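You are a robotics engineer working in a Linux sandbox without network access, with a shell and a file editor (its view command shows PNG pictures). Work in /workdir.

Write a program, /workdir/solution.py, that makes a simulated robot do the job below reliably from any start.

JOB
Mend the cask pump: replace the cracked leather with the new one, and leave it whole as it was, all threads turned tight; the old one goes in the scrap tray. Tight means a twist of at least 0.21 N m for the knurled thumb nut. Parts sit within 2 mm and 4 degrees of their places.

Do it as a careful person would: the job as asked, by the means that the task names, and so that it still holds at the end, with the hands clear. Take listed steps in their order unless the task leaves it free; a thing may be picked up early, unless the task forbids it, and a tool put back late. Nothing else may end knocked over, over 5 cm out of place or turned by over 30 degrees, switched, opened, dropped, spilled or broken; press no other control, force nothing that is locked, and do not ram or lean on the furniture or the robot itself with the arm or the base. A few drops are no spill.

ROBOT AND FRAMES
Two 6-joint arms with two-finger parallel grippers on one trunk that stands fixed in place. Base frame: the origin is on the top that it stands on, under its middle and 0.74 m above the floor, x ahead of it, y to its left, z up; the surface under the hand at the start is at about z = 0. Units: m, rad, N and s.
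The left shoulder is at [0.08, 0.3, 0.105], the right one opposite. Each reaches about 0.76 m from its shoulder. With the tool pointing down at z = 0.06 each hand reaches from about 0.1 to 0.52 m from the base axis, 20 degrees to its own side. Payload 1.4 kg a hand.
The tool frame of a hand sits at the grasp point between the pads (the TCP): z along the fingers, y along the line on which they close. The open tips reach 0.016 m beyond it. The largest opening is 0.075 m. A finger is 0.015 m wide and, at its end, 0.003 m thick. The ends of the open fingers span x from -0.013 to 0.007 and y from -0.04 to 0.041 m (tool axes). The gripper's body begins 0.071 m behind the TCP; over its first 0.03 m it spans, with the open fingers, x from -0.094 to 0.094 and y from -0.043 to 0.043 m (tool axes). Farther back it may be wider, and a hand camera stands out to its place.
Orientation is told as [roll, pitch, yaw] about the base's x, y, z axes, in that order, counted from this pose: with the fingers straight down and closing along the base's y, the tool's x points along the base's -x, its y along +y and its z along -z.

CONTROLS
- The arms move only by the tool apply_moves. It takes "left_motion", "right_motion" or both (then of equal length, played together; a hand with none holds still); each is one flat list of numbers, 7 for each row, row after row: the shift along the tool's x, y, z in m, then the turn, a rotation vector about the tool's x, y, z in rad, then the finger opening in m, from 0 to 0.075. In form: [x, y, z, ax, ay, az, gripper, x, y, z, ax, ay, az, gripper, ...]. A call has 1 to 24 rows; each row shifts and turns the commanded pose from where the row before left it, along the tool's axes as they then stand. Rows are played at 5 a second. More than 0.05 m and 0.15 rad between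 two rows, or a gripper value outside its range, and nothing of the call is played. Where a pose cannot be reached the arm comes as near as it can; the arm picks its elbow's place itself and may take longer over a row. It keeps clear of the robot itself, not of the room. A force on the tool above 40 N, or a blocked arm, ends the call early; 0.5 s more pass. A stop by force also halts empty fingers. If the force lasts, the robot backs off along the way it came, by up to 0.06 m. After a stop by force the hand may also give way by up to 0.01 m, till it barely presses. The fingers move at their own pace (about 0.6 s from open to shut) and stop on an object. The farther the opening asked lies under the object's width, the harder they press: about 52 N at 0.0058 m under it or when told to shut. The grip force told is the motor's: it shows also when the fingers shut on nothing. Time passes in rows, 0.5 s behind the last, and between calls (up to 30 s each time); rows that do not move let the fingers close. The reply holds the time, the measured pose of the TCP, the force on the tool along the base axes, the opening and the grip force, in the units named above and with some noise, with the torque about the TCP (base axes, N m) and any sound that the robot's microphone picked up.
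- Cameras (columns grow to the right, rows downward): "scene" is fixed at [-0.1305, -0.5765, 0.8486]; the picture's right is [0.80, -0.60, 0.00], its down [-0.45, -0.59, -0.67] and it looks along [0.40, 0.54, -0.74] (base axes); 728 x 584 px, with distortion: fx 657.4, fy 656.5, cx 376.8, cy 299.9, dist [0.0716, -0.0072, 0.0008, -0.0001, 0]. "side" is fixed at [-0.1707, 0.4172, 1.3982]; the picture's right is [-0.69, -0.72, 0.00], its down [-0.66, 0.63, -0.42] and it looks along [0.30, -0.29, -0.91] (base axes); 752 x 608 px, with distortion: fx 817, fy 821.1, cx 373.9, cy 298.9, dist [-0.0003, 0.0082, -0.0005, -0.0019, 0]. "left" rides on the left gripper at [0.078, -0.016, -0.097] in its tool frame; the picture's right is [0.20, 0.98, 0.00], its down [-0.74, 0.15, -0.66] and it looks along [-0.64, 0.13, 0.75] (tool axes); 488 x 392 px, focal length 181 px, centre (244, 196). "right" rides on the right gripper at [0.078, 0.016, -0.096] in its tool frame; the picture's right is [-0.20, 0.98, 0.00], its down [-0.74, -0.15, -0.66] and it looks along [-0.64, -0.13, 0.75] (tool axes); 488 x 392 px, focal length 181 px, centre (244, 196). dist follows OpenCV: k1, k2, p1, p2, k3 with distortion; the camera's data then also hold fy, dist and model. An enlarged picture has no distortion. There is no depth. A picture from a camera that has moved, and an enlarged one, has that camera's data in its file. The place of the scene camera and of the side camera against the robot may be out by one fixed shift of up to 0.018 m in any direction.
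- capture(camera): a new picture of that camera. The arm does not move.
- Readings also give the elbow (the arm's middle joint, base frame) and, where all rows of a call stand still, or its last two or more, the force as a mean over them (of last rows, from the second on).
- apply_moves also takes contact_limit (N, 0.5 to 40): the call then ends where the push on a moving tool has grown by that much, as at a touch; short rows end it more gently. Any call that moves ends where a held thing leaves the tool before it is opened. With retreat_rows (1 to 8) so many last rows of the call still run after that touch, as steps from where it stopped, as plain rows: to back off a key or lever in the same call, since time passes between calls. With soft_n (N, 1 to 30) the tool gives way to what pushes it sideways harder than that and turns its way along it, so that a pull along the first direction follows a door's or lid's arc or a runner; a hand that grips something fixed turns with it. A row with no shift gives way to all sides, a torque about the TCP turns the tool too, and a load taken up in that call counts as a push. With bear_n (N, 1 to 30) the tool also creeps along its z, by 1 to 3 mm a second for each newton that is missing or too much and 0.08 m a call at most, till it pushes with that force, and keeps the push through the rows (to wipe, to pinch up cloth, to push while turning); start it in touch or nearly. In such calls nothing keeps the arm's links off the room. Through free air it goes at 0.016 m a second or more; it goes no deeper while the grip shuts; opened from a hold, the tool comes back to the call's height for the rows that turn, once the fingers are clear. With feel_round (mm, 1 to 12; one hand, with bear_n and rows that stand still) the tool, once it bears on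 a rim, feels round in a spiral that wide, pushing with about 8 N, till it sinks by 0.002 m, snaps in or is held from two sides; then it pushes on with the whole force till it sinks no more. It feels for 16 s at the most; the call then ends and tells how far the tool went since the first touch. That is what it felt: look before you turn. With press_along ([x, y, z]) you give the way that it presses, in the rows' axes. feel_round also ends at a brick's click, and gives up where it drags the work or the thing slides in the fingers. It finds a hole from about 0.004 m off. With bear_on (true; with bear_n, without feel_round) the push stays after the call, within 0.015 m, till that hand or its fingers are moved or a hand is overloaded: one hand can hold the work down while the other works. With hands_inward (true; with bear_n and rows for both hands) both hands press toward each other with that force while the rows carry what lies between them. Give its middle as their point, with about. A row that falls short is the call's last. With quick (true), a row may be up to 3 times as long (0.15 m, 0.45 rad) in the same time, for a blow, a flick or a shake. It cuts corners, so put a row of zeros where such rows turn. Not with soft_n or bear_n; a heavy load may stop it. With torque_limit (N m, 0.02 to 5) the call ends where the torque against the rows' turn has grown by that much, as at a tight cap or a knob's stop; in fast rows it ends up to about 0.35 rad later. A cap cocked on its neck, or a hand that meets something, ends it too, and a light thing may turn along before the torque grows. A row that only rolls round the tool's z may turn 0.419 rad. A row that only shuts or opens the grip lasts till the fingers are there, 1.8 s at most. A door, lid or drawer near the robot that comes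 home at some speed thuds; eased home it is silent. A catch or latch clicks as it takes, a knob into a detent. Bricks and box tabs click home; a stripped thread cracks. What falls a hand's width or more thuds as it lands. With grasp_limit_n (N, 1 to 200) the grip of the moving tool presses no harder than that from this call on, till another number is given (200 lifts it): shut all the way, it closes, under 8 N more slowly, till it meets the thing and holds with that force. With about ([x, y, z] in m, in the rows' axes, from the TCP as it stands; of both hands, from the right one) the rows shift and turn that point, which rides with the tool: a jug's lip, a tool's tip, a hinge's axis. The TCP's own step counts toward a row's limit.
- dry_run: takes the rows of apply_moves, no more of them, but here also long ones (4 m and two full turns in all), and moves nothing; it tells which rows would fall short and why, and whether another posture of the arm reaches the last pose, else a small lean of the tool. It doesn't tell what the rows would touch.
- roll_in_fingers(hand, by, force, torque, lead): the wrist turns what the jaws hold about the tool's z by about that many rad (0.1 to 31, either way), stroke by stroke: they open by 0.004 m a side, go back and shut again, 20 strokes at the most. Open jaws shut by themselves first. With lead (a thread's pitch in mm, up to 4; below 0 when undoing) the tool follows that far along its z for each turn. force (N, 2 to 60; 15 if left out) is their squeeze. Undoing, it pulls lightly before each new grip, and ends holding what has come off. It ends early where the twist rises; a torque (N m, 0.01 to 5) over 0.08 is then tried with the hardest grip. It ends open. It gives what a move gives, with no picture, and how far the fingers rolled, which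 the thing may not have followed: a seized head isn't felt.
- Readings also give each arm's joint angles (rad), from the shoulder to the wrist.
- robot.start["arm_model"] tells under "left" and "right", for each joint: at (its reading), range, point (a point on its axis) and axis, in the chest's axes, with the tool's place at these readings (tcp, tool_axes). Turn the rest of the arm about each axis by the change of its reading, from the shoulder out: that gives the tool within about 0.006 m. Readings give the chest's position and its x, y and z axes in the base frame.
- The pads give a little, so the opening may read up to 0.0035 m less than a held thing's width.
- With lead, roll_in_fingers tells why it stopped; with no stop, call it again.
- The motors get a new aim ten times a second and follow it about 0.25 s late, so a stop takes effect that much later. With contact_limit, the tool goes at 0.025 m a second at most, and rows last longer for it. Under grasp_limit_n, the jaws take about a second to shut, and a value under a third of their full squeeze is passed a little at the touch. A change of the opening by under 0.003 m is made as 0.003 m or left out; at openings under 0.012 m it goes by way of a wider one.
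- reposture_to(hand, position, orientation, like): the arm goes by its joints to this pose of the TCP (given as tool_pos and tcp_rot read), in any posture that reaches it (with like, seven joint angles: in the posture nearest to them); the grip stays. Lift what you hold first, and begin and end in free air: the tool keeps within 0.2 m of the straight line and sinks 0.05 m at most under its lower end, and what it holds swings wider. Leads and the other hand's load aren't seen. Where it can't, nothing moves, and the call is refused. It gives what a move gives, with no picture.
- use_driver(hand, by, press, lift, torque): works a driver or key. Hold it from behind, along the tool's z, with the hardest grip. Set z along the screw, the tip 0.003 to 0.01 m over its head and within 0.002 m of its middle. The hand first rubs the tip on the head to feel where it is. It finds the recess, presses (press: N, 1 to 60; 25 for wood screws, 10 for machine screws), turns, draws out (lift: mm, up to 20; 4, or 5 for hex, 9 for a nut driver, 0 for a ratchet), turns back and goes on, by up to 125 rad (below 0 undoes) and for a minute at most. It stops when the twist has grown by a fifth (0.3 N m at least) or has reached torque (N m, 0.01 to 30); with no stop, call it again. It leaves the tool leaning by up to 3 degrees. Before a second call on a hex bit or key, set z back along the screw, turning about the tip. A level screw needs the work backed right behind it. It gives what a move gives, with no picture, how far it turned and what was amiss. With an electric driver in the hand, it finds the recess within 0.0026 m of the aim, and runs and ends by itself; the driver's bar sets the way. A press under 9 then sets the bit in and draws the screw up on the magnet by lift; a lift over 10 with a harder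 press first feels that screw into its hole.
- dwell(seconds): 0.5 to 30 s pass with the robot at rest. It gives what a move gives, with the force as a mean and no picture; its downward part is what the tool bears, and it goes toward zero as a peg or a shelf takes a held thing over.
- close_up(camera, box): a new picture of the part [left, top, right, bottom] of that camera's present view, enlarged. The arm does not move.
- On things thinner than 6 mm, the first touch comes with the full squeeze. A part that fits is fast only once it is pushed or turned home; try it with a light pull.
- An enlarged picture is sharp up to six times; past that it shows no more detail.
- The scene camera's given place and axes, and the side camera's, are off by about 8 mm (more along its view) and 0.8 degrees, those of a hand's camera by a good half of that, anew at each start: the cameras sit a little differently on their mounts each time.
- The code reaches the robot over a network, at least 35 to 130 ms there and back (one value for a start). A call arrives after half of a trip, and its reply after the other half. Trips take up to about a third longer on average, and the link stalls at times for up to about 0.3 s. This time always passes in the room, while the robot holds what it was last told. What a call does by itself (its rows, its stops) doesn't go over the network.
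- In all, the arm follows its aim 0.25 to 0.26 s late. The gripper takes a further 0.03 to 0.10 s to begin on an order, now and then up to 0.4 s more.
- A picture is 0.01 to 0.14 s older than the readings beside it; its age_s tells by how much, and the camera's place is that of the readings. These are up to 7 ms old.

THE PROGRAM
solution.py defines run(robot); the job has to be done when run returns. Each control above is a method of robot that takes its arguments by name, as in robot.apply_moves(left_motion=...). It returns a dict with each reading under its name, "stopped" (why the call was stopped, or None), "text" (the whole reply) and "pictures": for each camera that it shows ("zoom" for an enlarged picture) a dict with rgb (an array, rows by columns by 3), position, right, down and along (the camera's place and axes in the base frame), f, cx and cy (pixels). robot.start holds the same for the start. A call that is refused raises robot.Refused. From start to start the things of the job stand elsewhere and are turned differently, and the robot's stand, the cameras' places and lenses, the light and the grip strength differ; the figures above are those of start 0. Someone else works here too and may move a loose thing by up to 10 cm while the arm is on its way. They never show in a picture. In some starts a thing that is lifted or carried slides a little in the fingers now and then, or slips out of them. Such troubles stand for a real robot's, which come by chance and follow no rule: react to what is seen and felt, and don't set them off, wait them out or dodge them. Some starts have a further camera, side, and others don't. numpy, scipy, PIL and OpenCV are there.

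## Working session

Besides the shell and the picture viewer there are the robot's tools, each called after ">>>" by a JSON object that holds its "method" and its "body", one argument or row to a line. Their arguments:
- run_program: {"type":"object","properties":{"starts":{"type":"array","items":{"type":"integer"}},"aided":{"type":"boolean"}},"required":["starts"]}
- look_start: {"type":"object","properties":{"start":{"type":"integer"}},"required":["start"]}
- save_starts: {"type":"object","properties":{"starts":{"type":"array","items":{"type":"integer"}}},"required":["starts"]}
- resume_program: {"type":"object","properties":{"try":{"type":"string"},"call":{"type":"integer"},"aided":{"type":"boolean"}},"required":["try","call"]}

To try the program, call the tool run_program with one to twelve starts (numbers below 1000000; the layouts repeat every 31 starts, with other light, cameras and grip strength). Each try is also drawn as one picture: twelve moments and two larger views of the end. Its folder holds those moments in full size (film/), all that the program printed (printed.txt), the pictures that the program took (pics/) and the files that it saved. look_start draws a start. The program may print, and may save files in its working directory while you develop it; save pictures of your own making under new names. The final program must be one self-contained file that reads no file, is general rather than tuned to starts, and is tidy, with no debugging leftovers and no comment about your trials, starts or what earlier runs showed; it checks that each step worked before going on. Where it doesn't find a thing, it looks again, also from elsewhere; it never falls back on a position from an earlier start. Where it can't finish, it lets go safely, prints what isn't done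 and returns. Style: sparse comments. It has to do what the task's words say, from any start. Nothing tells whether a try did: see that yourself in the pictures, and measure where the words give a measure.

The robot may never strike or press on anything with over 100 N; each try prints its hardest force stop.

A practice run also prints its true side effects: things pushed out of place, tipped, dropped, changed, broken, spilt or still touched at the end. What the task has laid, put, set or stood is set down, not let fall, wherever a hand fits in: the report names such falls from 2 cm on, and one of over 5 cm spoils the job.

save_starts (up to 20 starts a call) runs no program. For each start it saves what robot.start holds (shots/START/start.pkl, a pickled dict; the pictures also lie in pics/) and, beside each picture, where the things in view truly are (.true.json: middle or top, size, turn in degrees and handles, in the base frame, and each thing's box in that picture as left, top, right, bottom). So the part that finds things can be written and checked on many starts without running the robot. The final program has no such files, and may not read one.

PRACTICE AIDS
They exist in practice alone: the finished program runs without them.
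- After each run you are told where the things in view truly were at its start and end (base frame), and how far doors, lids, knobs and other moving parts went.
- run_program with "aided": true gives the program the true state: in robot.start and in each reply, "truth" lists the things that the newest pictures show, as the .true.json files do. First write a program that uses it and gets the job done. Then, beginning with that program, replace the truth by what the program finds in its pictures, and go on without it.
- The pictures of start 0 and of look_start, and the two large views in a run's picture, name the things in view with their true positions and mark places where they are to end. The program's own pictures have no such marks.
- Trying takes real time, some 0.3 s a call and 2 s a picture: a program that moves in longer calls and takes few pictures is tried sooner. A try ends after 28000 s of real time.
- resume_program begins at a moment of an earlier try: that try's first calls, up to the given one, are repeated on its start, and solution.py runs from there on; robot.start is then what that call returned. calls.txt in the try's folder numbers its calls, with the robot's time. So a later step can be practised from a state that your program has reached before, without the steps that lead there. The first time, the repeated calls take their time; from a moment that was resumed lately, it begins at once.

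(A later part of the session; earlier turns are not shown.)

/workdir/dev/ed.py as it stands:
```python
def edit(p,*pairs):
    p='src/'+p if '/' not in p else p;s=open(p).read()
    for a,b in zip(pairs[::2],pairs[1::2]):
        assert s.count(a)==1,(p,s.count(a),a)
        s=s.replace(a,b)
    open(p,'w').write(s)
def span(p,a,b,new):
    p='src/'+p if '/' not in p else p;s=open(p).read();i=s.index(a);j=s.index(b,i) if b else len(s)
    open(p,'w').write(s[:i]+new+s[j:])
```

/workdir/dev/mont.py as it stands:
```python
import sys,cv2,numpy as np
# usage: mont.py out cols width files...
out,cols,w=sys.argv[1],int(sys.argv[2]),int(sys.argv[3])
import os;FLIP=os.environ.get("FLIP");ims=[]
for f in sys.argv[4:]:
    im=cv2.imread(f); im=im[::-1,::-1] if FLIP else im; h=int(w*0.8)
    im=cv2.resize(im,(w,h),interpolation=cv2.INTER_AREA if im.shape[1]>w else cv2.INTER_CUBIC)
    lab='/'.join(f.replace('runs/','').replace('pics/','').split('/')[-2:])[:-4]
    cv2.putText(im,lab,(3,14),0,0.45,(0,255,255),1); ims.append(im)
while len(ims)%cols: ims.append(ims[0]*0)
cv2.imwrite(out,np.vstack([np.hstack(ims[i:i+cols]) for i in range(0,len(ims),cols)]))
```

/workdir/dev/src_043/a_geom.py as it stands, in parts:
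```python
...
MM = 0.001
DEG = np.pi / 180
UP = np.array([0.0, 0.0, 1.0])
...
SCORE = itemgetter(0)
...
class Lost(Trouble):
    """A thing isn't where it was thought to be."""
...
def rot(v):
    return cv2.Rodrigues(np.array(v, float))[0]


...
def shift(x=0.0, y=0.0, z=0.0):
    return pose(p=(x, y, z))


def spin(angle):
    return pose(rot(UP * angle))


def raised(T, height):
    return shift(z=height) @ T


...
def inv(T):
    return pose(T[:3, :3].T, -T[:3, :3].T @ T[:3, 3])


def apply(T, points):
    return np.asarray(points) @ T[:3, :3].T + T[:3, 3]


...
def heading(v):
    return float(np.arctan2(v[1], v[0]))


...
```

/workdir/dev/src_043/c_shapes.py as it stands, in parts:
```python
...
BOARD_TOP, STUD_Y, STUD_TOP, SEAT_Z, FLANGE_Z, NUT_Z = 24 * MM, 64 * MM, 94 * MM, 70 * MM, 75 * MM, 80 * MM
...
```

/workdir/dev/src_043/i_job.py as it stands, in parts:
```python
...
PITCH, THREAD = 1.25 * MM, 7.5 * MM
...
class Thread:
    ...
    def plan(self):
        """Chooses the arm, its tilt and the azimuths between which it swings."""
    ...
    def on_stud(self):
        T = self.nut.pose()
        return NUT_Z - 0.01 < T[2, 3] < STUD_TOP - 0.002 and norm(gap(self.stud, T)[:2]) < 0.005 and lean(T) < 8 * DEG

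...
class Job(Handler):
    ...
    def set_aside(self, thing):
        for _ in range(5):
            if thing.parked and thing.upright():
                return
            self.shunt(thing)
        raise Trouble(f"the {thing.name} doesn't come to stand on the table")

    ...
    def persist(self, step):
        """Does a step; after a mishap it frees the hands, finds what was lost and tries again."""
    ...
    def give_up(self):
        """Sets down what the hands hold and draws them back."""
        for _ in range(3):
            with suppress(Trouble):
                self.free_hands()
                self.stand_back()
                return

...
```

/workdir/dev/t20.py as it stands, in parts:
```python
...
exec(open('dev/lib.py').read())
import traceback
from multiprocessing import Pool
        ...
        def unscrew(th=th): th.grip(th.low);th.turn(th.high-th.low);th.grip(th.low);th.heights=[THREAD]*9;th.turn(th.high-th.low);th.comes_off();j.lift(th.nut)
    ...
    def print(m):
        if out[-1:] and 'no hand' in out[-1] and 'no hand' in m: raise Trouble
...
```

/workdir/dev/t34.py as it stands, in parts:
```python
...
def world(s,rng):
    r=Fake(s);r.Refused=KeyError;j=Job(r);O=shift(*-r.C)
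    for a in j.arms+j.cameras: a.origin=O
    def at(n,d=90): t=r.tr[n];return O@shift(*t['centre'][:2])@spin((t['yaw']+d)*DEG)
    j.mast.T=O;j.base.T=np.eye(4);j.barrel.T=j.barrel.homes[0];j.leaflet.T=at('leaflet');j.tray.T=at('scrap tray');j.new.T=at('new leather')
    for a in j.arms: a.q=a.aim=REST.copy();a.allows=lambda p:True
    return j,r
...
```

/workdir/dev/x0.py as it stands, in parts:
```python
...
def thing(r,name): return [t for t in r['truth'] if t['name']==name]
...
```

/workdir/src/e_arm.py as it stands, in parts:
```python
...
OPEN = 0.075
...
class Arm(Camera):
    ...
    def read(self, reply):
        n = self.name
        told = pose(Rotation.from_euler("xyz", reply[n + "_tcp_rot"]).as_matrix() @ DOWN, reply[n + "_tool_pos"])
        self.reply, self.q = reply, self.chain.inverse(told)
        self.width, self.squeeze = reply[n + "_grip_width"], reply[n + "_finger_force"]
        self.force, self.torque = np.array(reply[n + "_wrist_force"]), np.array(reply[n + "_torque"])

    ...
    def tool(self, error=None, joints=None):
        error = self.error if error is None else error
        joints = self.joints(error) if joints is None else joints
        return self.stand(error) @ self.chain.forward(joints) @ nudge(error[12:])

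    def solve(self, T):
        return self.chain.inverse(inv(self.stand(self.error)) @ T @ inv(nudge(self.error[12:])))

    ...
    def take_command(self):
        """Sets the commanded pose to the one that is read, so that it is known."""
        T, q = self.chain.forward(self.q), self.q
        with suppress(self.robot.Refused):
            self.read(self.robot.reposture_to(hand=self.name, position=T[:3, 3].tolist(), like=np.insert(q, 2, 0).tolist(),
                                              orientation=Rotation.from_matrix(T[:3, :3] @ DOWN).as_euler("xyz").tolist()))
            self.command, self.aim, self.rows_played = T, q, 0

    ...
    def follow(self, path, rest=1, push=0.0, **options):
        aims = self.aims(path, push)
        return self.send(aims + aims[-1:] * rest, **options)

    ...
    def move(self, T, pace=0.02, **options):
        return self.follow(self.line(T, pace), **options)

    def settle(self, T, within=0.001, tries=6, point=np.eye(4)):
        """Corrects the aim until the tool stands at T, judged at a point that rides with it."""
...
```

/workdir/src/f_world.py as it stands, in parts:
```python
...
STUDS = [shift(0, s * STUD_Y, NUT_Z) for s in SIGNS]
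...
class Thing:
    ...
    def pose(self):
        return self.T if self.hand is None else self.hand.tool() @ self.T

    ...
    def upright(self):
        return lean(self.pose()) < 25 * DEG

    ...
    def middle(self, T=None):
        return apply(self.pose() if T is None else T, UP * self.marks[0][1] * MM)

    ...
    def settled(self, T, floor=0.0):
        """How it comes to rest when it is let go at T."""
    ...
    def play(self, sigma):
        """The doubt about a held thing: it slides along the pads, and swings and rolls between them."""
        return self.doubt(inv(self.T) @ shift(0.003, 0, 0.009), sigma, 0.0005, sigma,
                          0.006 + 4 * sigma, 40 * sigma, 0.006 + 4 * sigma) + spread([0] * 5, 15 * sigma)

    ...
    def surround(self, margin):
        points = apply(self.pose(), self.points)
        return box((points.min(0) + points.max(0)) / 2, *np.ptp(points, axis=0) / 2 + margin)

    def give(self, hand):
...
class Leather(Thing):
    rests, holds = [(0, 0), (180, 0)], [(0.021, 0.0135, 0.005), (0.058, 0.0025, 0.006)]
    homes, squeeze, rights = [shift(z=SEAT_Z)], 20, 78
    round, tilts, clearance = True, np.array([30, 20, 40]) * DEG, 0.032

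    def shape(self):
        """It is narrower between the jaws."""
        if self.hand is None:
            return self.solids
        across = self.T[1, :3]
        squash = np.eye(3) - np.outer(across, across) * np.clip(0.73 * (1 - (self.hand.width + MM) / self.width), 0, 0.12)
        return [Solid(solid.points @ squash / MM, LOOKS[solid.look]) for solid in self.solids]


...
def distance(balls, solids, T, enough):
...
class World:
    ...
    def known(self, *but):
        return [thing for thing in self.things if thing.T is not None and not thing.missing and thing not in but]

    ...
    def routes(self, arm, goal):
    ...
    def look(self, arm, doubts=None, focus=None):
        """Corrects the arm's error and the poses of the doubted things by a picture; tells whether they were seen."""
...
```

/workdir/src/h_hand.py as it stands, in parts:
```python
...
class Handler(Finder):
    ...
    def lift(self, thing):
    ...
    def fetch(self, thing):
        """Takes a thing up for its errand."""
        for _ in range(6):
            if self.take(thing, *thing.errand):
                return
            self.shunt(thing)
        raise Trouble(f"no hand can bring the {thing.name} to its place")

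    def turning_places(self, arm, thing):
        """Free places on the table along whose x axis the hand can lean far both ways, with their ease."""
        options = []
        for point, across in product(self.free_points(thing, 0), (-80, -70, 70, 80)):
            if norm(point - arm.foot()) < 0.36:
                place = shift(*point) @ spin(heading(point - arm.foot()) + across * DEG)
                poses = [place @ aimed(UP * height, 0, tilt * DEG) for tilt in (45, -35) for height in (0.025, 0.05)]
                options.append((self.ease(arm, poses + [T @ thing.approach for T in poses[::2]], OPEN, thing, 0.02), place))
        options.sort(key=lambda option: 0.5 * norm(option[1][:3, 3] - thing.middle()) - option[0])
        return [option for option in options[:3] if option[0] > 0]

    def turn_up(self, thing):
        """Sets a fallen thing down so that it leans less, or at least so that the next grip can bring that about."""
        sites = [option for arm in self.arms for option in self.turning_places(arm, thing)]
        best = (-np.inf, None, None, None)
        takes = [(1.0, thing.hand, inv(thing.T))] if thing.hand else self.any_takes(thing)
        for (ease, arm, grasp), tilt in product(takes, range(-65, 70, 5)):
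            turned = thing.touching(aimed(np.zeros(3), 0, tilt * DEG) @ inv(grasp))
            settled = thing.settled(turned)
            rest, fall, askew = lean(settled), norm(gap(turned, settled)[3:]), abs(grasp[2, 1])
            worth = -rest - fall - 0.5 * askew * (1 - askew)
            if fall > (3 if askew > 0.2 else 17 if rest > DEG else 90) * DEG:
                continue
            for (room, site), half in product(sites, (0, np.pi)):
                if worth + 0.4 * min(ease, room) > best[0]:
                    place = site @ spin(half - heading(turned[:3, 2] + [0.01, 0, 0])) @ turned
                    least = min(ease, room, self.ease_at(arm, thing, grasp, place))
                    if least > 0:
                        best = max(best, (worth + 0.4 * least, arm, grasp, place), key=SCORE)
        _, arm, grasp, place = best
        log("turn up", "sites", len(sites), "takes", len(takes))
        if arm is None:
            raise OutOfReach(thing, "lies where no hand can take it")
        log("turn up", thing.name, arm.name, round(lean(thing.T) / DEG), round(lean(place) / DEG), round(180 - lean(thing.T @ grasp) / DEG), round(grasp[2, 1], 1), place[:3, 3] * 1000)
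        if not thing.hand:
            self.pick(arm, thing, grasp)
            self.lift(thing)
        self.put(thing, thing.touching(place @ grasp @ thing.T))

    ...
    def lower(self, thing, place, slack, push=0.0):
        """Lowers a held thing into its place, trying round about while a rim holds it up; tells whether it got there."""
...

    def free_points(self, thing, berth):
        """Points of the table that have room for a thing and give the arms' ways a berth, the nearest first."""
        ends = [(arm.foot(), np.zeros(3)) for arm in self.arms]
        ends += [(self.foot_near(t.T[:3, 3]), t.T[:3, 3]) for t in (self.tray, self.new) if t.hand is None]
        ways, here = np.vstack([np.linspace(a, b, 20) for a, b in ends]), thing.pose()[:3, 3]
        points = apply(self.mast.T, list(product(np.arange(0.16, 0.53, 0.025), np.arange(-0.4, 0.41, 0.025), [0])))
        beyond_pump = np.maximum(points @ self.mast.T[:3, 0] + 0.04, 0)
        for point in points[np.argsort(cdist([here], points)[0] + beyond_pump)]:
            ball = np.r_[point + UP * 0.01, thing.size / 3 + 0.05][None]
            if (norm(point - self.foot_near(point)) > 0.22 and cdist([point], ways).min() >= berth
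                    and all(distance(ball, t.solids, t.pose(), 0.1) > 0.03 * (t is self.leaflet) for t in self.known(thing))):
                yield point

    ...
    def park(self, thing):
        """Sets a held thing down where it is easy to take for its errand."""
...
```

```bash
cd /workdir && export OMP_NUM_THREADS=1 OPENBLAS_NUM_THREADS=1 && cat > dev/t39.py <<'E'
# righting plans for fallen things: t39 name seed [layouts]
exec(open('dev/t34.py').read().split('def one')[0])
NAME,SEED=sys.argv[1],int(sys.argv[2])
def one(s):
    global log
    rng=np.random.default_rng(s+1000*SEED);j,r=world(s,rng);t=j.nuts[0] if NAME=='nut' else getattr(j,NAME);out=[];t0=time.time()
    def log(*a): out.append(' '.join(str(x) for x in a[2:]))
    for n,T in zip(j.nuts,STUDS): n.T=T@shift(0,T[1,3]*2)
    for n in j.nuts: n.T=shift(*next(j.free_points(n,0)))
    home=next(j.free_points(j.barrel,.13))
    if t is not j.barrel: j.barrel.T=shift(*home);home=t.T[:3,3]
    while True:
        a,b=t.rests[rng.integers(1,len(t.rests))]
        T=t.settled(shift(*home*rng.uniform(.3,1)+rng.normal(size=3)*.05)@spin(rng.uniform(0,7))@pose(rot([0,a*DEG,0]))@spin(-b*DEG)@shift(*-t.middle(np.eye(4))))
        P=np.c_[apply(T,t.points),np.zeros(len(t.points))]
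        if all(distance(P,o.solids,o.pose(),.1)>.002 for o in j.known(t)): break
    t.T=T;p0=t.middle()
    def pick(arm,t,grasp): t.T,t.hand=inv(grasp),arm
    def put(t,place): t.T,t.hand=t.settled(place),None
    j.pick,j.put,j.lift=pick,put,lambda t:None;res='LOOP'
    try:
        for k in range(4):
            j.turn_up(t)
            if t.upright(): res=f'ok{k+1}';break
    except Trouble as e: res='FAIL '+__import__('traceback').extract_tb(e.__traceback__)[-1].name
    return f"{s} {res} {time.time()-t0:.0f}s {a},{b} {(p0+r.C)[:2]*1000} {heading(T[:3,2])/DEG:.0f} | "+'; '.join(out)
with Pool() as p:
    for o in p.imap(one,[int(a) for a in sys.argv[3:]] or range(31)): print(o,flush=True)
E
time python dev/t39.py barrel 1 | cut -c1-200; python dev/mont.py /tmp/m.png 2 700 start0/pics/000_side.png start0/pics/000_scene.png
```

```text
0 FAIL any_takes 1s 106,-128 [500.5 -42.5] -34 | 
1 FAIL any_takes 1s 115,-90 [533.5 -90.4] 24 | 
2 ok1 1s 63,-161 [199.6 144.7] 13 | 3 takes 17; right 63 18 15 -0.0 [-108.1 -510.5   10.5]
3 ok1 1s 63,161 [381.1 137.4] 87 | 3 takes 9; left 63 2 0 0.0 [ 103.7 -454.2    1.2]
4 ok1 1s 63,161 [277.5 395.3] 156 | 6 takes 4; left 63 2 15 0.0 [ 30.  346.6   1.2]
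5 LOOP 2s 106,128 [449.9 -74.3] 32 | 3 takes 1; right 106 106 15 0.0 [-136.7 -537.6   63.7]; 3 takes 4; right 106 106 15 0.0 [-136.7 -537.6   63.7]; 3 takes 4; right 106 106 15 -0.0 [-136.7 -537.6   6
6 FAIL any_takes 1s 115,90 [458.3 -89.1] -43 | 
7 ok2 1s 91,0 [ 504.6 -106.5] -33 | 3 takes 7; right 91 91 40 -0.0 [ -49.1 -547.1   34.1]; 3 takes 5; right 91 11 30 -0.0 [   4.2 -491.6    6.5]
8 FAIL turn_up 1s 63,161 [ 385.4 -160.1] -75 | 3 takes 5
9 ok1 1s 115,90 [460.4   3.9] -116 | 3 takes 3; right 115 5 50 -0.0 [ -97.6 -500.5    6.7]
10 LOOP 2s 106,-128 [ 382.1 -122.6] -61 | 3 takes 6; right 106 106 0 -0.0 [  61.2 -394.8   63.3]; 3 takes 4; right 106 106 15 0.0 [  61.  -395.9   63.3]; 3 takes 4; right 106 106 15 -0.0 [  61.  -395.
11 ok1 1s 63,-161 [130.9  97.9] 159 | 5 takes 13; right 63 3 0 0.0 [ -97.6 -500.6    1.8]
12 ok1 1s 115,90 [487.6  10.5] -93 | 3 takes 6; right 115 0 55 0.0 [ 103.8 -454.5    0. ]
13 FAIL any_takes 0s 106,-128 [191.2 349.9] 19 | 
14 LOOP 4s 106,-128 [232.2  91.6] 93 | 3 takes 6; right 106 106 15 0.0 [ -15.2 -551.6   63.3]; 3 takes 4; right 106 106 15 -0.0 [ -15.2 -551.6   63.3]; 3 takes 4; right 106 106 15 0.0 [ -15.2 -551.6  
15 LOOP 2s 106,128 [288.  359.8] 59 | 5 takes 3; left 106 106 15 -0.0 [-86.7 387.6  63.7]; 5 takes 4; left 106 106 15 0.0 [-86.7 387.6  63.7]; 5 takes 4; left 106 106 15 0.0 [-88.3 389.1  63.7]; 5 tak
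16 ok2 2s 91,0 [168.9 163.5] 23 | 3 takes 9; right 91 91 45 -0.0 [ -14.7 -550.1   34.1]; 3 takes 6; right 91 11 30 0.0 [   3.6 -516.6    6.5]
17 FAIL turn_up 1s 115,-90 [504.5 -78.6] 121 | 3 takes 2
18 LOOP 3s 115,-90 [429.  316.2] -89 | 5 takes 3; left 115 115 0 -0.0 [ 34.5 247.8  71.7]; 5 takes 4; left 115 115 35 0.0 [ 34.1 250.7  71.7]; 5 takes 4; left 115 115 35 0.0 [ 34.1 250.7  71.7]; 5 tak
19 ok1 0s 63,-161 [221.9 253.2] -77 | 2 takes 7; left 63 3 0 0.0 [-46.9 449.1   1.8]
20 LOOP 3s 115,90 [375.3 266.3] 15 | 3 takes 1; left 115 115 0 0.0 [ 37.1 348.2  71.7]; 3 takes 4; left 115 115 0 -0.0 [-41.  347.8  71.7]; 3 takes 4; left 115 115 35 0.0 [-41.3 350.6  71.7]; 3 takes 
21 ok1 1s 63,-161 [159.3  45.7] -46 | 3 takes 11; right 63 2 15 0.0 [ -94.1 -497.3    1.2]
22 LOOP 5s 115,-90 [380.3 248.4] -62 | 3 takes 3; left 115 115 0 -0.0 [ 39.6 425.8  71.7]; 3 takes 4; left 115 115 0 0.0 [ 39.6 425.8  71.7]; 3 takes 4; left 115 115 0 0.0 [ 39.6 425.8  71.7]; 3 takes
23 FAIL turn_up 1s 63,161 [ 447.  -261.7] 107 | 0 takes 5
24 ok2 1s 63,-161 [254. 331.] -22 | 6 takes 3; left 63 63 15 -0.0 [  2.7 393.8  30.6]; 6 takes 9; left 63 2 15 -0.0 [ 30.  346.6   1.2]
25 ok1 1s 115,90 [360.2  11.5] -102 | 3 takes 5; right 115 0 55 -0.0 [ 153.4 -370.4    0. ]
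26 ok2 2s 106,-128 [426.3  32.1] -163 | 3 takes 4; right 106 106 30 -0.0 [ 107.  -399.7   63.3]; 3 takes 9; right 106 1 45 -0.0 [  79.5 -447.4    1.1]
27 ok1 1s 106,-128 [274.8 326.4] 87 | 6 takes 6; left 106 14 42 -0.0 [-29.5 357.8  15.3]
28 ok1 1s 115,90 [197.8 107.7] -164 | 3 takes 4; right 115 5 45 -0.0 [ -97.5 -550.5    6.7]
29 FAIL turn_up 1s 106,128 [443.3  -3.9] -163 | 0 takes 5
30 ok1 1s 63,161 [311.4 238.6] -145 | 6 takes 4; left 63 2 15 0.0 [ 30.  346.6   1.2]
real	0m24.674s
user	0m38.956s
sys	0m0.843s
```

View /tmp/m.png

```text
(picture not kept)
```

```bash
cd /workdir && export OMP_NUM_THREADS=1 OPENBLAS_NUM_THREADS=1 && python - <<'E'
exec(open('dev/ed.py').read())
edit('h_hand.py','''                    if least > 0:
                        best = max(best, (worth + 0.4 * least, arm, grasp, place), key=SCORE)
''','''                    awkward = rest > DEG and not (half or thing.round)
                    if least > 0:
                        best = max(best, (worth + 0.4 * (least - awkward), arm, grasp, place), key=SCORE)
''','def free_points(self, thing, berth):','def free_points(self, thing, berth, right=0.4):',
'np.arange(-0.4, 0.41, 0.025)','np.arange(-right, 0.41, 0.025)',
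'product(self.free_points(thing, 0), (-80, -70, 70, 80))','product(self.free_points(thing, 0, 0.525), (-80, -70, 70, 80))',
'''        return [option for option in options[:3] if option[0] > 0]
''','''        options = [option for option in options if option[0] > 0]
        return options[:3] + options[3::len(options) // 5 + 1]
''')
E
for n in barrel new nut; do time python dev/t39.py $n 1 > /tmp/$n.txt; cut -d' ' -f2 /tmp/$n.txt | sort | uniq -c | tr '\n' ' '; echo; grep -v " ok" /tmp/$n.txt | cut -c1-170 | head -8; done
```

```text
      5 FAIL      17 ok1       9 ok2 
0 FAIL any_takes 1s 106,-128 [500.5 -42.5] -34 | 
1 FAIL any_takes 2s 115,-90 [533.5 -90.4] 24 | 
6 FAIL any_takes 2s 115,90 [458.3 -89.1] -43 | 
13 FAIL any_takes 1s 106,-128 [191.2 349.9] 19 | 
17 FAIL turn_up 2s 115,-90 [504.5 -78.6] 121 | 8 takes 2
      3 FAIL      28 LOOP 
0 LOOP 26s 180,0 [164.2 148.4] -148 | 16 takes 149; right 180 180 40 0.0 [  55.6 -422.4   19.5]; 16 takes 117; right 180 180 40 -0.0 [  55.6 -422.4   19.5]; 16 takes 117;
1 LOOP 30s 180,0 [246.  122.8] 31 | 10 takes 153; right 180 180 45 -0.0 [   4.6 -495.5   19.5]; 10 takes 122; right 180 180 40 -0.0 [   4.2 -496.5   19.5]; 10 takes 122; 
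2 LOOP 22s 180,0 [267.5 285.6] 135 | 12 takes 108; left 180 180 40 0.0 [-70.7 203.4  19.5]; 12 takes 107; left 180 180 40 -0.0 [-70.7 203.4  19.5]; 12 takes 107; left 180
3 LOOP 26s 180,0 [349.  366.1] -77 | 14 takes 80; left 180 180 40 -0.0 [  5.7 247.5  19.5]; 14 takes 110; left 180 180 40 -0.0 [  5.7 247.5  19.5]; 14 takes 110; left 180
4 LOOP 23s 180,0 [296.3 229.3] -58 | 12 takes 57; right 180 180 40 -0.0 [  53.  -403.7   19.5]; 12 takes 110; right 180 180 40 -0.0 [  53.  -403.7   19.5]; 12 takes 110; 
5 LOOP 30s 180,0 [242.3 169.7] 136 | 14 takes 138; right 180 180 40 0.0 [ -94.3 -497.5   19.5]; 14 takes 124; right 180 180 40 0.0 [ -44.4 -572.4   19.5]; 14 takes 123; r
6 LOOP 20s 180,0 [163.7 311.4] -39 | 11 takes 11; left 180 180 35 -0.0 [-21.8 297.1  19.5]; 11 takes 109; left 180 180 40 0.0 [-22.3 303.7  19.5]; 11 takes 112; left 180 
7 LOOP 31s 180,0 [226.2 128.8] -124 | 15 takes 164; right 180 180 45 0.0 [ -93.5 -496.7   19.5]; 15 takes 124; right 180 180 40 -0.0 [ -44.4 -572.4   19.5]; 15 takes 123;
      2 FAIL      14 ok1      15 ok2 
6 FAIL turn_up 7s 90,0 [334.9 334.1] 134 | 8 takes 66
12 FAIL turn_up 6s 180,0 [348.9 319.2] -66 | 8 takes 5
real	0m32.461s
user	1m2.217s
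sys	0m0.685s

real	6m0.629s
user	11m44.363s
sys	0m0.531s

real	2m19.007s
user	4m23.709s
sys	0m0.657s
```

```bash
cd /workdir && export OMP_NUM_THREADS=1 OPENBLAS_NUM_THREADS=1 && python - <<'E'
exec(open('dev/ed.py').read())
edit('f_world.py','[shift(z=SEAT_Z)], 20, 78','[shift(z=SEAT_Z)], 20, 88')
E
python dev/t39.py new 1 0 1 | cut -c1-200
cat > dev/x26.py <<'E'

_steps=Job.steps
def x_steps(job):
    rng=np.random.default_rng(int(abs(job.arms[0].wide.told[0,3])*1e6))
    def trials():
        for th in job.threads:
            if not th.on_stud(): continue
            th.plan();th.unscrew();arm,nut=th.arm,th.nut
            top=raised(th.stud,STUD_TOP-NUT_Z)@spin(th.high-heading(inv(nut.T)[:3,2]))
            for off,push in product((0,1.5),(0,2.5,5)):
                arm.take_command()
                o=shift(*rot(UP*rng.uniform(0,7))[0]*off*MM)
                arm.move(raised(top,.014)@inv(nut.T),.003)
                arm.move(raised(top,.004)@inv(nut.T),.003)
                job.look(arm,{nut:nut.play(.001)},nut.surround(.025)-UP*.015)
                n=SPY.n;m=arm.settle(o@raised(top,.002)@inv(nut.T),.0007,4,point=nut.T);n1=SPY.n
                ok=job.lower(nut,o@raised(top,NUT_Z+THREAD-STUD_TOP),.0025,push)
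                log('RESULT',arm.name[0],off,push,'settle',n1-n,round(m*1000,1),ok)
                arm.move(raised(arm.tool(),.004+top[2,3]-nut.pose()[2,3]),.003)
            job.lift(nut);job.park(nut)
    def test(t):
        def go():
            if not done:
                job.fetch(t);arm=t.hand
                path=next(job.routes(arm,arm.solve(raised(t.homes[0],t.clearance)@inv(t.T))))
                k=int(len(path)*rng.uniform(.2,.6));arm.follow(path[:k+1:2]+[path[k]]);q=path[k]
                arm.follow(np.linspace(q,q+[0,0,0,0,0,rng.choice([-.6,.6])],5))
                done.append(1);arm.grip=OPEN;T=t.pose();arm.payload=0
                t.give(None);arm.follow([q-[0,.1,0,0,0,0]]*2,grasp_limit_n=200)
                log('DROP',t.name,T[:3,3]*1000);raise Lost(t,'was dropped')
            job.set_aside(t)
        done=[];n=SPY.n
        try: job.persist(go);print('RECOVERED',t.name,SPY.n-n,job.mishaps);log('RECOVERED');return True
        except Trouble as e: print('FAILED',t.name,e);log('FAILED');job.give_up();return False
    def drops():
        for _ in range(4):
            if not test(job.barrel): break
    return _steps(job)[:1]+[trials]+_steps(job)[1:3]+[drops,job.stand_back]
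Job.steps=x_steps
TRIES=5
E
python dev/build.py extra=dev/x26.py
```

```text
0 ok1 6s 180,0 [164.2 148.4] -148 | 16 takes 149; right 180 80 50 0.0 [  56.4 -421.6   28.5]
1 ok1 7s 180,0 [246.  122.8] 31 | 10 takes 153; right 180 80 50 -0.0 [   4.6 -495.4   28.6]
```

>>> {"method": "run_program", "body": {
  "starts": [26,24,21,28,17,23],
  "aided": true
}}

```text
start 26: the program ran to its end; ended at 4685 s after 1459 calls; force stops 0; side effects: none; picture: runs/047_start26/film.png
truly, at the start (base frame, m): new leather middle [0.144, 0.15, 0.01], turned -110.0 degrees; pump barrel middle [0.239, 0.05, 0.151], turned -90.0 degrees; knurled thumb nut middle [0.257, 0.114, 0.089], turned -90.0 degrees; knurled thumb nut middle [0.257, -0.014, 0.089], turned -90.0 degrees; scrap top [0.217, -0.22, 0.004], turned -90.0 degrees; leaflet middle [0.432, 0.426, 0.133], turned -92.0 degrees; scrap tray middle [0.217, -0.22, 0.011], turned -90.0 degrees
truly, at the end (base frame, m): new leather middle [0.144, 0.15, 0.01], turned -109.0 degrees; pump barrel middle [0.435, -0.136, 0.05], turned -126.0 degrees; knurled thumb nut middle [0.508, -0.022, 0.009], turned 91.0 degrees; knurled thumb nut middle [0.408, -0.025, 0.009], turned 151.0 degrees; cracked leather middle [0.257, 0.05, 0.08], turned -90.0 degrees; scrap top [0.217, -0.22, 0.004], turned -90.0 degrees; leaflet middle [0.432, 0.426, 0.133], turned -92.0 degrees; scrap tray middle [0.217, -0.22, 0.011], turned -90.0 degrees
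Held up: the nut sticks.
Held up: the nut lies where no hand can take it.
Held up: the barrel slipped out.
Held up: the barrel was dropped.
Held up: the barrel can't be found.
Held up: the barrel can't be found.
Held up: the barrel can't be found.
Held up: the barrel can't be found.
FAILED barrel the barrel can't be found
ALL DONE

start 24: the program ran to its end; ended at 4425 s after 1438 calls; force stops 0; side effects: none; picture: runs/047_start24/film.png
truly, at the start (base frame, m): new leather middle [0.179, 0.23, 0.01], turned -79.0 degrees; pump barrel middle [0.289, 0.05, 0.151], turned -90.0 degrees; knurled thumb nut middle [0.307, 0.114, 0.089], turned -90.0 degrees; knurled thumb nut middle [0.307, -0.014, 0.089], turned -90.0 degrees; scrap top [0.267, -0.22, 0.004], turned -90.0 degrees; leaflet middle [0.556, 0.235, 0.133], turned -102.0 degrees; scrap tray middle [0.267, -0.22, 0.011], turned -90.0 degrees
truly, at the end (base frame, m): new leather middle [0.179, 0.23, 0.01], turned -79.0 degrees; pump barrel middle [0.313, 0.576, 0.05], turned 77.0 degrees; knurled thumb nut middle [0.18, 0.026, 0.009], turned -163.0 degrees; knurled thumb nut middle [0.384, -0.394, 0.009], turned 109.0 degrees; cracked leather middle [0.307, 0.05, 0.08], turned -90.0 degrees; scrap top [0.267, -0.22, 0.004], turned -90.0 degrees; scrap tray middle [0.267, -0.22, 0.011], turned -90.0 degrees; leaflet middle [0.556, 0.235, 0.133], turned -102.0 degrees
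Held up: the nut slipped out.
Held up: the nut slipped out.
Held up: the barrel was dropped.
Held up: the barrel can't be found.
Held up: the barrel can't be found.
Held up: the barrel can't be found.
Held up: the barrel can't be found.
FAILED barrel the barrel can't be found
ALL DONE

start 21: the program ran to its end; ended at 2040 s after 1101 calls; force stops 0; side effects: none; picture: runs/047_start21/film.png
truly, at the start (base frame, m): new leather middle [0.237, 0.208, 0.01], turned 167.0 degrees; pump barrel middle [0.339, 0.1, 0.151], turned -90.0 degrees; knurled thumb nut middle [0.357, 0.164, 0.089], turned -90.0 degrees; knurled thumb nut middle [0.357, 0.036, 0.089], turned -90.0 degrees; scrap top [0.317, -0.17, 0.004], turned -90.0 degrees; scrap tray middle [0.317, -0.17, 0.011], turned -90.0 degrees; leaflet middle [0.627, 0.291, 0.133], turned -87.0 degrees
truly, at the end (base frame, m): new leather middle [0.237, 0.208, 0.01], turned 167.0 degrees; pump barrel middle [0.169, 0.201, 0.031], turned -176.0 degrees; knurled thumb nut middle [0.378, 0.376, 0.009], turned 9.0 degrees; knurled thumb nut middle [0.229, -0.018, 0.009], turned 170.0 degrees; cracked leather middle [0.357, 0.1, 0.08], turned -90.0 degrees; scrap top [0.317, -0.17, 0.004], turned -90.0 degrees; scrap tray middle [0.317, -0.17, 0.011], turned -90.0 degrees; leaflet middle [0.627, 0.291, 0.133], turned -87.0 degrees
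Held up: the barrel was dropped.
RECOVERED barrel 60 1
Held up: the barrel slipped out.
Held up: the barrel lies where no hand can take it.
Held up: the barrel lies where no hand can take it.
Held up: the barrel lies where no hand can take it.
Held up: the barrel lies where no hand can take it.
FAILED barrel the barrel lies where no hand can take it
ALL DONE

start 28: the program ran to its end; ended at 4493 s after 1472 calls; force stops 0; side effects: cp barrel is still touched; picture: runs/047_start28/film.png
truly, at the start (base frame, m): new leather middle [0.276, 0.331, 0.01], turned 68.0 degrees; pump barrel middle [0.339, 0.15, 0.151], turned -90.0 degrees; knurled thumb nut middle [0.357, 0.214, 0.089], turned -90.0 degrees; knurled thumb nut middle [0.357, 0.086, 0.089], turned -90.0 degrees; scrap top [0.317, -0.12, 0.004], turned -90.0 degrees; scrap tray middle [0.317, -0.12, 0.011], turned -90.0 degrees; leaflet middle [0.603, 0.416, 0.133], turned -98.0 degrees
truly, at the end (base frame, m): new leather middle [0.276, 0.331, 0.01], turned 68.0 degrees; pump barrel middle [0.099, 0.038, 0.047], turned -68.0 degrees; knurled thumb nut middle [0.381, 0.321, 0.009], turned -137.0 degrees; knurled thumb nut middle [0.403, -0.249, 0.009], turned 153.0 degrees; cracked leather middle [0.358, 0.151, 0.08], turned -89.0 degrees; scrap top [0.317, -0.12, 0.004], turned -90.0 degrees; scrap tray middle [0.317, -0.12, 0.011], turned -90.0 degrees; leaflet middle [0.603, 0.416, 0.133], turned -98.0 degrees
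Held up: the barrel was dropped.
RECOVERED barrel 69 1
Held up: the barrel was dropped.
Held up: the barrel can't be found.
Held up: the barrel can't be found.
Held up: the barrel can't be found.
Held up: the barrel can't be found.
FAILED barrel the barrel can't be found
ALL DONE

start 17: the program ran to its end; ended at 4808 s after 1508 calls; force stops 0; side effects: none; picture: runs/047_start17/film.png
truly, at the start (base frame, m): new leather middle [0.244, 0.061, 0.01], turned -144.0 degrees; pump barrel middle [0.339, 0.1, 0.151], turned -90.0 degrees; knurled thumb nut middle [0.357, 0.164, 0.089], turned -90.0 degrees; knurled thumb nut middle [0.357, 0.036, 0.089], turned -90.0 degrees; scrap top [0.317, -0.17, 0.004], turned -90.0 degrees; scrap tray middle [0.317, -0.17, 0.011], turned -90.0 degrees; leaflet middle [0.535, 0.436, 0.133], turned -78.0 degrees
truly, at the end (base frame, m): new leather middle [0.244, 0.061, 0.01], turned -144.0 degrees; pump barrel middle [0.179, 0.292, 0.05], turned 155.0 degrees; knurled thumb nut middle [0.412, 0.365, 0.009], turned -17.0 degrees; knurled thumb nut middle [0.438, -0.391, 0.009], turned 110.0 degrees; cracked leather middle [0.358, 0.1, 0.08], turned -89.0 degrees; scrap top [0.317, -0.17, 0.004], turned -90.0 degrees; scrap tray middle [0.317, -0.17, 0.011], turned -90.0 degrees; leaflet middle [0.535, 0.436, 0.133], turned -78.0 degrees
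Held up: the barrel was dropped.
RECOVERED barrel 135 1
Held up: the barrel was dropped.
Held up: the barrel can't be found.
Held up: the barrel can't be found.
Held up: the barrel can't be found.
Held up: the barrel can't be found.
FAILED barrel the barrel can't be found
ALL DONE

start 23: the program ran to its end; ended at 4357 s after 1316 calls; force stops 0; side effects: none; picture: runs/047_start23/film.png
truly, at the start (base frame, m): new leather middle [0.142, 0.058, 0.01], turned 72.0 degrees; pump barrel middle [0.289, -0.05, 0.151], turned -90.0 degrees; knurled thumb nut middle [0.307, 0.014, 0.089], turned -90.0 degrees; knurled thumb nut middle [0.307, -0.114, 0.089], turned -90.0 degrees; scrap top [0.267, -0.32, 0.004], turned -90.0 degrees; scrap tray middle [0.267, -0.32, 0.011], turned -90.0 degrees; leaflet middle [0.517, 0.219, 0.133], turned -71.0 degrees
truly, at the end (base frame, m): new leather middle [0.142, 0.058, 0.01], turned 72.0 degrees; pump barrel middle [0.545, -0.07, 0.05], turned -63.0 degrees; knurled thumb nut middle [0.345, 0.108, 0.009], turned -173.0 degrees; knurled thumb nut middle [0.269, 0.111, 0.009], turned -21.0 degrees; cracked leather middle [0.307, -0.05, 0.08], turned -90.0 degrees; scrap top [0.267, -0.32, 0.004], turned -90.0 degrees; scrap tray middle [0.267, -0.32, 0.011], turned -90.0 degrees; leaflet middle [0.553, 0.242, 0.133], turned -58.0 degrees
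Held up: the nut slipped out.
Held up: the nut has moved.
Held up: the barrel was dropped.
Held up: the barrel can't be found.
Held up: the barrel can't be found.
Held up: the barrel can't be found.
Held up: the barrel can't be found.
FAILED barrel the barrel can't be found
ALL DONE
```

```bash
cd /workdir && wc -l src/*.py && grep RESULT runs/047_*/log.txt | cut -c1-160 | head -100
```

```text
  114 src/a_geom.py
  247 src/b_vision.py
   94 src/c_shapes.py
   67 src/d_kin.py
  244 src/e_arm.py
  295 src/f_world.py
  298 src/g_find.py
  286 src/h_hand.py
  333 src/i_job.py
 1978 total
runs/047_start17/log.txt:[489 687s] RESULT l 0 0 settle 1 0.6 True
runs/047_start17/log.txt:[499 700s] RESULT l 0 2.5 settle 4 1.8 True
runs/047_start17/log.txt:[508 712s] RESULT l 0 5 settle 3 0.6 True
runs/047_start17/log.txt:[518 725s] RESULT l 1.5 0 settle 4 0.5 True
runs/047_start17/log.txt:[527 737s] RESULT l 1.5 2.5 settle 3 0.3 True
runs/047_start17/log.txt:[541 755s] RESULT l 1.5 5 settle 4 1.4 True
runs/047_start17/log.txt:[824 1184s] RESULT r 0 0 settle 4 2.5 True
runs/047_start17/log.txt:[837 1200s] RESULT r 0 2.5 settle 4 1.7 True
runs/047_start17/log.txt:[847 1213s] RESULT r 0 5 settle 4 2.3 True
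runs/047_start17/log.txt:[857 1226s] RESULT r 1.5 0 settle 4 2.3 True
runs/047_start17/log.txt:[870 1242s] RESULT r 1.5 2.5 settle 4 1.1 True
runs/047_start17/log.txt:[881 1256s] RESULT r 1.5 5 settle 2 0.4 True
runs/047_start21/log.txt:[436 646s] RESULT l 0 0 settle 4 1.0 True
runs/047_start21/log.txt:[446 660s] RESULT l 0 2.5 settle 4 2.2 True
runs/047_start21/log.txt:[456 675s] RESULT l 0 5 settle 4 1.8 True
runs/047_start21/log.txt:[466 689s] RESULT l 1.5 0 settle 4 2.0 True
runs/047_start21/log.txt:[476 703s] RESULT l 1.5 2.5 settle 4 1.1 True
runs/047_start21/log.txt:[486 717s] RESULT l 1.5 5 settle 4 2.8 True
runs/047_start21/log.txt:[838 1275s] RESULT r 0 0 settle 4 1.2 True
runs/047_start21/log.txt:[844 1283s] RESULT r 0 2.5 settle 0 0.4 True
runs/047_start21/log.txt:[852 1295s] RESULT r 0 5 settle 2 0.7 True
runs/047_start21/log.txt:[864 1312s] RESULT r 1.5 0 settle 4 2.0 True
runs/047_start21/log.txt:[883 1338s] RESULT r 1.5 2.5 settle 3 0.4 True
runs/047_start21/log.txt:[897 1357s] RESULT r 1.5 5 settle 4 1.8 True
runs/047_start23/log.txt:[304 447s] RESULT l 0 0 settle 4 1.2 True
runs/047_start23/log.txt:[314 461s] RESULT l 0 2.5 settle 4 2.3 True
runs/047_start23/log.txt:[324 474s] RESULT l 0 5 settle 4 1.8 True
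runs/047_start23/log.txt:[336 491s] RESULT l 1.5 0 settle 4 1.5 True
runs/047_start23/log.txt:[346 505s] RESULT l 1.5 2.5 settle 4 1.2 True
runs/047_start23/log.txt:[356 518s] RESULT l 1.5 5 settle 4 2.1 True
runs/047_start23/log.txt:[675 1009s] RESULT r 0 0 settle 3 0.4 True
runs/047_start23/log.txt:[682 1018s] RESULT r 0 2.5 settle 1 0.5 True
runs/047_start23/log.txt:[689 1028s] RESULT r 0 5 settle 1 0.3 True
runs/047_start23/log.txt:[698 1040s] RESULT r 1.5 0 settle 3 0.5 True
runs/047_start23/log.txt:[720 1070s] RESULT r 1.5 2.5 settle 4 0.6 True
runs/047_start23/log.txt:[729 1083s] RESULT r 1.5 5 settle 3 0.5 True
runs/047_start24/log.txt:[367 518s] RESULT l 0 0 settle 4 1.5 True
runs/047_start24/log.txt:[375 528s] RESULT l 0 2.5 settle 2 0.6 True
runs/047_start24/log.txt:[385 542s] RESULT l 0 5 settle 4 0.9 True
runs/047_start24/log.txt:[395 555s] RESULT l 1.5 0 settle 4 0.6 True
runs/047_start24/log.txt:[408 572s] RESULT l 1.5 2.5 settle 4 0.9 True
runs/047_start24/log.txt:[418 586s] RESULT l 1.5 5 settle 4 1.2 True
runs/047_start24/log.txt:[765 1101s] RESULT r 0 0 settle 4 0.6 True
runs/047_start24/log.txt:[775 1114s] RESULT r 0 2.5 settle 4 1.0 True
runs/047_start24/log.txt:[785 1127s] RESULT r 0 5 settle 3 0.5 True
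runs/047_start24/log.txt:[797 1143s] RESULT r 1.5 0 settle 4 0.5 True
runs/047_start24/log.txt:[823 1177s] RESULT r 1.5 2.5 settle 3 0.7 False
runs/047_start24/log.txt:[850 1213s] RESULT r 1.5 5 settle 4 0.7 False
runs/047_start26/log.txt:[377 565s] RESULT l 0 0 settle 4 0.3 True
runs/047_start26/log.txt:[387 579s] RESULT l 0 2.5 settle 4 0.8 True
runs/047_start26/log.txt:[397 593s] RESULT l 0 5 settle 4 9.0 True
runs/047_start26/log.txt:[407 607s] RESULT l 1.5 0 settle 4 8.7 True
runs/047_start26/log.txt:[417 622s] RESULT l 1.5 2.5 settle 4 9.4 True
runs/047_start26/log.txt:[427 636s] RESULT l 1.5 5 settle 4 9.2 True
runs/047_start26/log.txt:[471 696s] RESULT l 0 0 settle 1 0.5 True
runs/047_start26/log.txt:[481 710s] RESULT l 0 2.5 settle 4 1.3 True
runs/047_start26/log.txt:[492 725s] RESULT l 0 5 settle 4 3.0 True
runs/047_start26/log.txt:[502 740s] RESULT l 1.5 0 settle 4 1.3 True
runs/047_start26/log.txt:[512 754s] RESULT l 1.5 2.5 settle 4 2.2 True
runs/047_start26/log.txt:[523 769s] RESULT l 1.5 5 settle 4 2.3 True
runs/047_start26/log.txt:[843 1270s] RESULT r 0 0 settle 4 1.7 True
runs/047_start26/log.txt:[851 1280s] RESULT r 0 2.5 settle 2 0.6 True
runs/047_start26/log.txt:[860 1293s] RESULT r 0 5 settle 3 0.6 True
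runs/047_start26/log.txt:[872 1310s] RESULT r 1.5 0 settle 4 1.1 True
runs/047_start26/log.txt:[894 1341s] RESULT r 1.5 2.5 settle 4 2.0 True
runs/047_start26/log.txt:[902 1352s] RESULT r 1.5 5 settle 2 0.6 True
runs/047_start28/log.txt:[465 651s] RESULT l 0 0 settle 1 0.4 True
runs/047_start28/log.txt:[478 668s] RESULT l 0 2.5 settle 4 0.7 True
runs/047_start28/log.txt:[488 681s] RESULT l 0 5 settle 4 1.6 True
runs/047_start28/log.txt:[498 694s] RESULT l 1.5 0 settle 4 3.3 True
runs/047_start28/log.txt:[505 703s] RESULT l 1.5 2.5 settle 1 0.5 True
runs/047_start28/log.txt:[515 716s] RESULT l 1.5 5 settle 4 1.3 True
runs/047_start28/log.txt:[841 1200s] RESULT r 0 0 settle 4 1.4 True
runs/047_start28/log.txt:[847 1208s] RESULT r 0 2.5 settle 0 0.7 True
runs/047_start28/log.txt:[856 1220s] RESULT r 0 5 settle 3 0.3 True
runs/047_start28/log.txt:[868 1236s] RESULT r 1.5 0 settle 4 1.5 True
runs/047_start28/log.txt:[881 1252s] RESULT r 1.5 2.5 settle 4 0.3 True
runs/047_start28/log.txt:[900 1278s] RESULT r 1.5 5 settle 4 1.7 True
```

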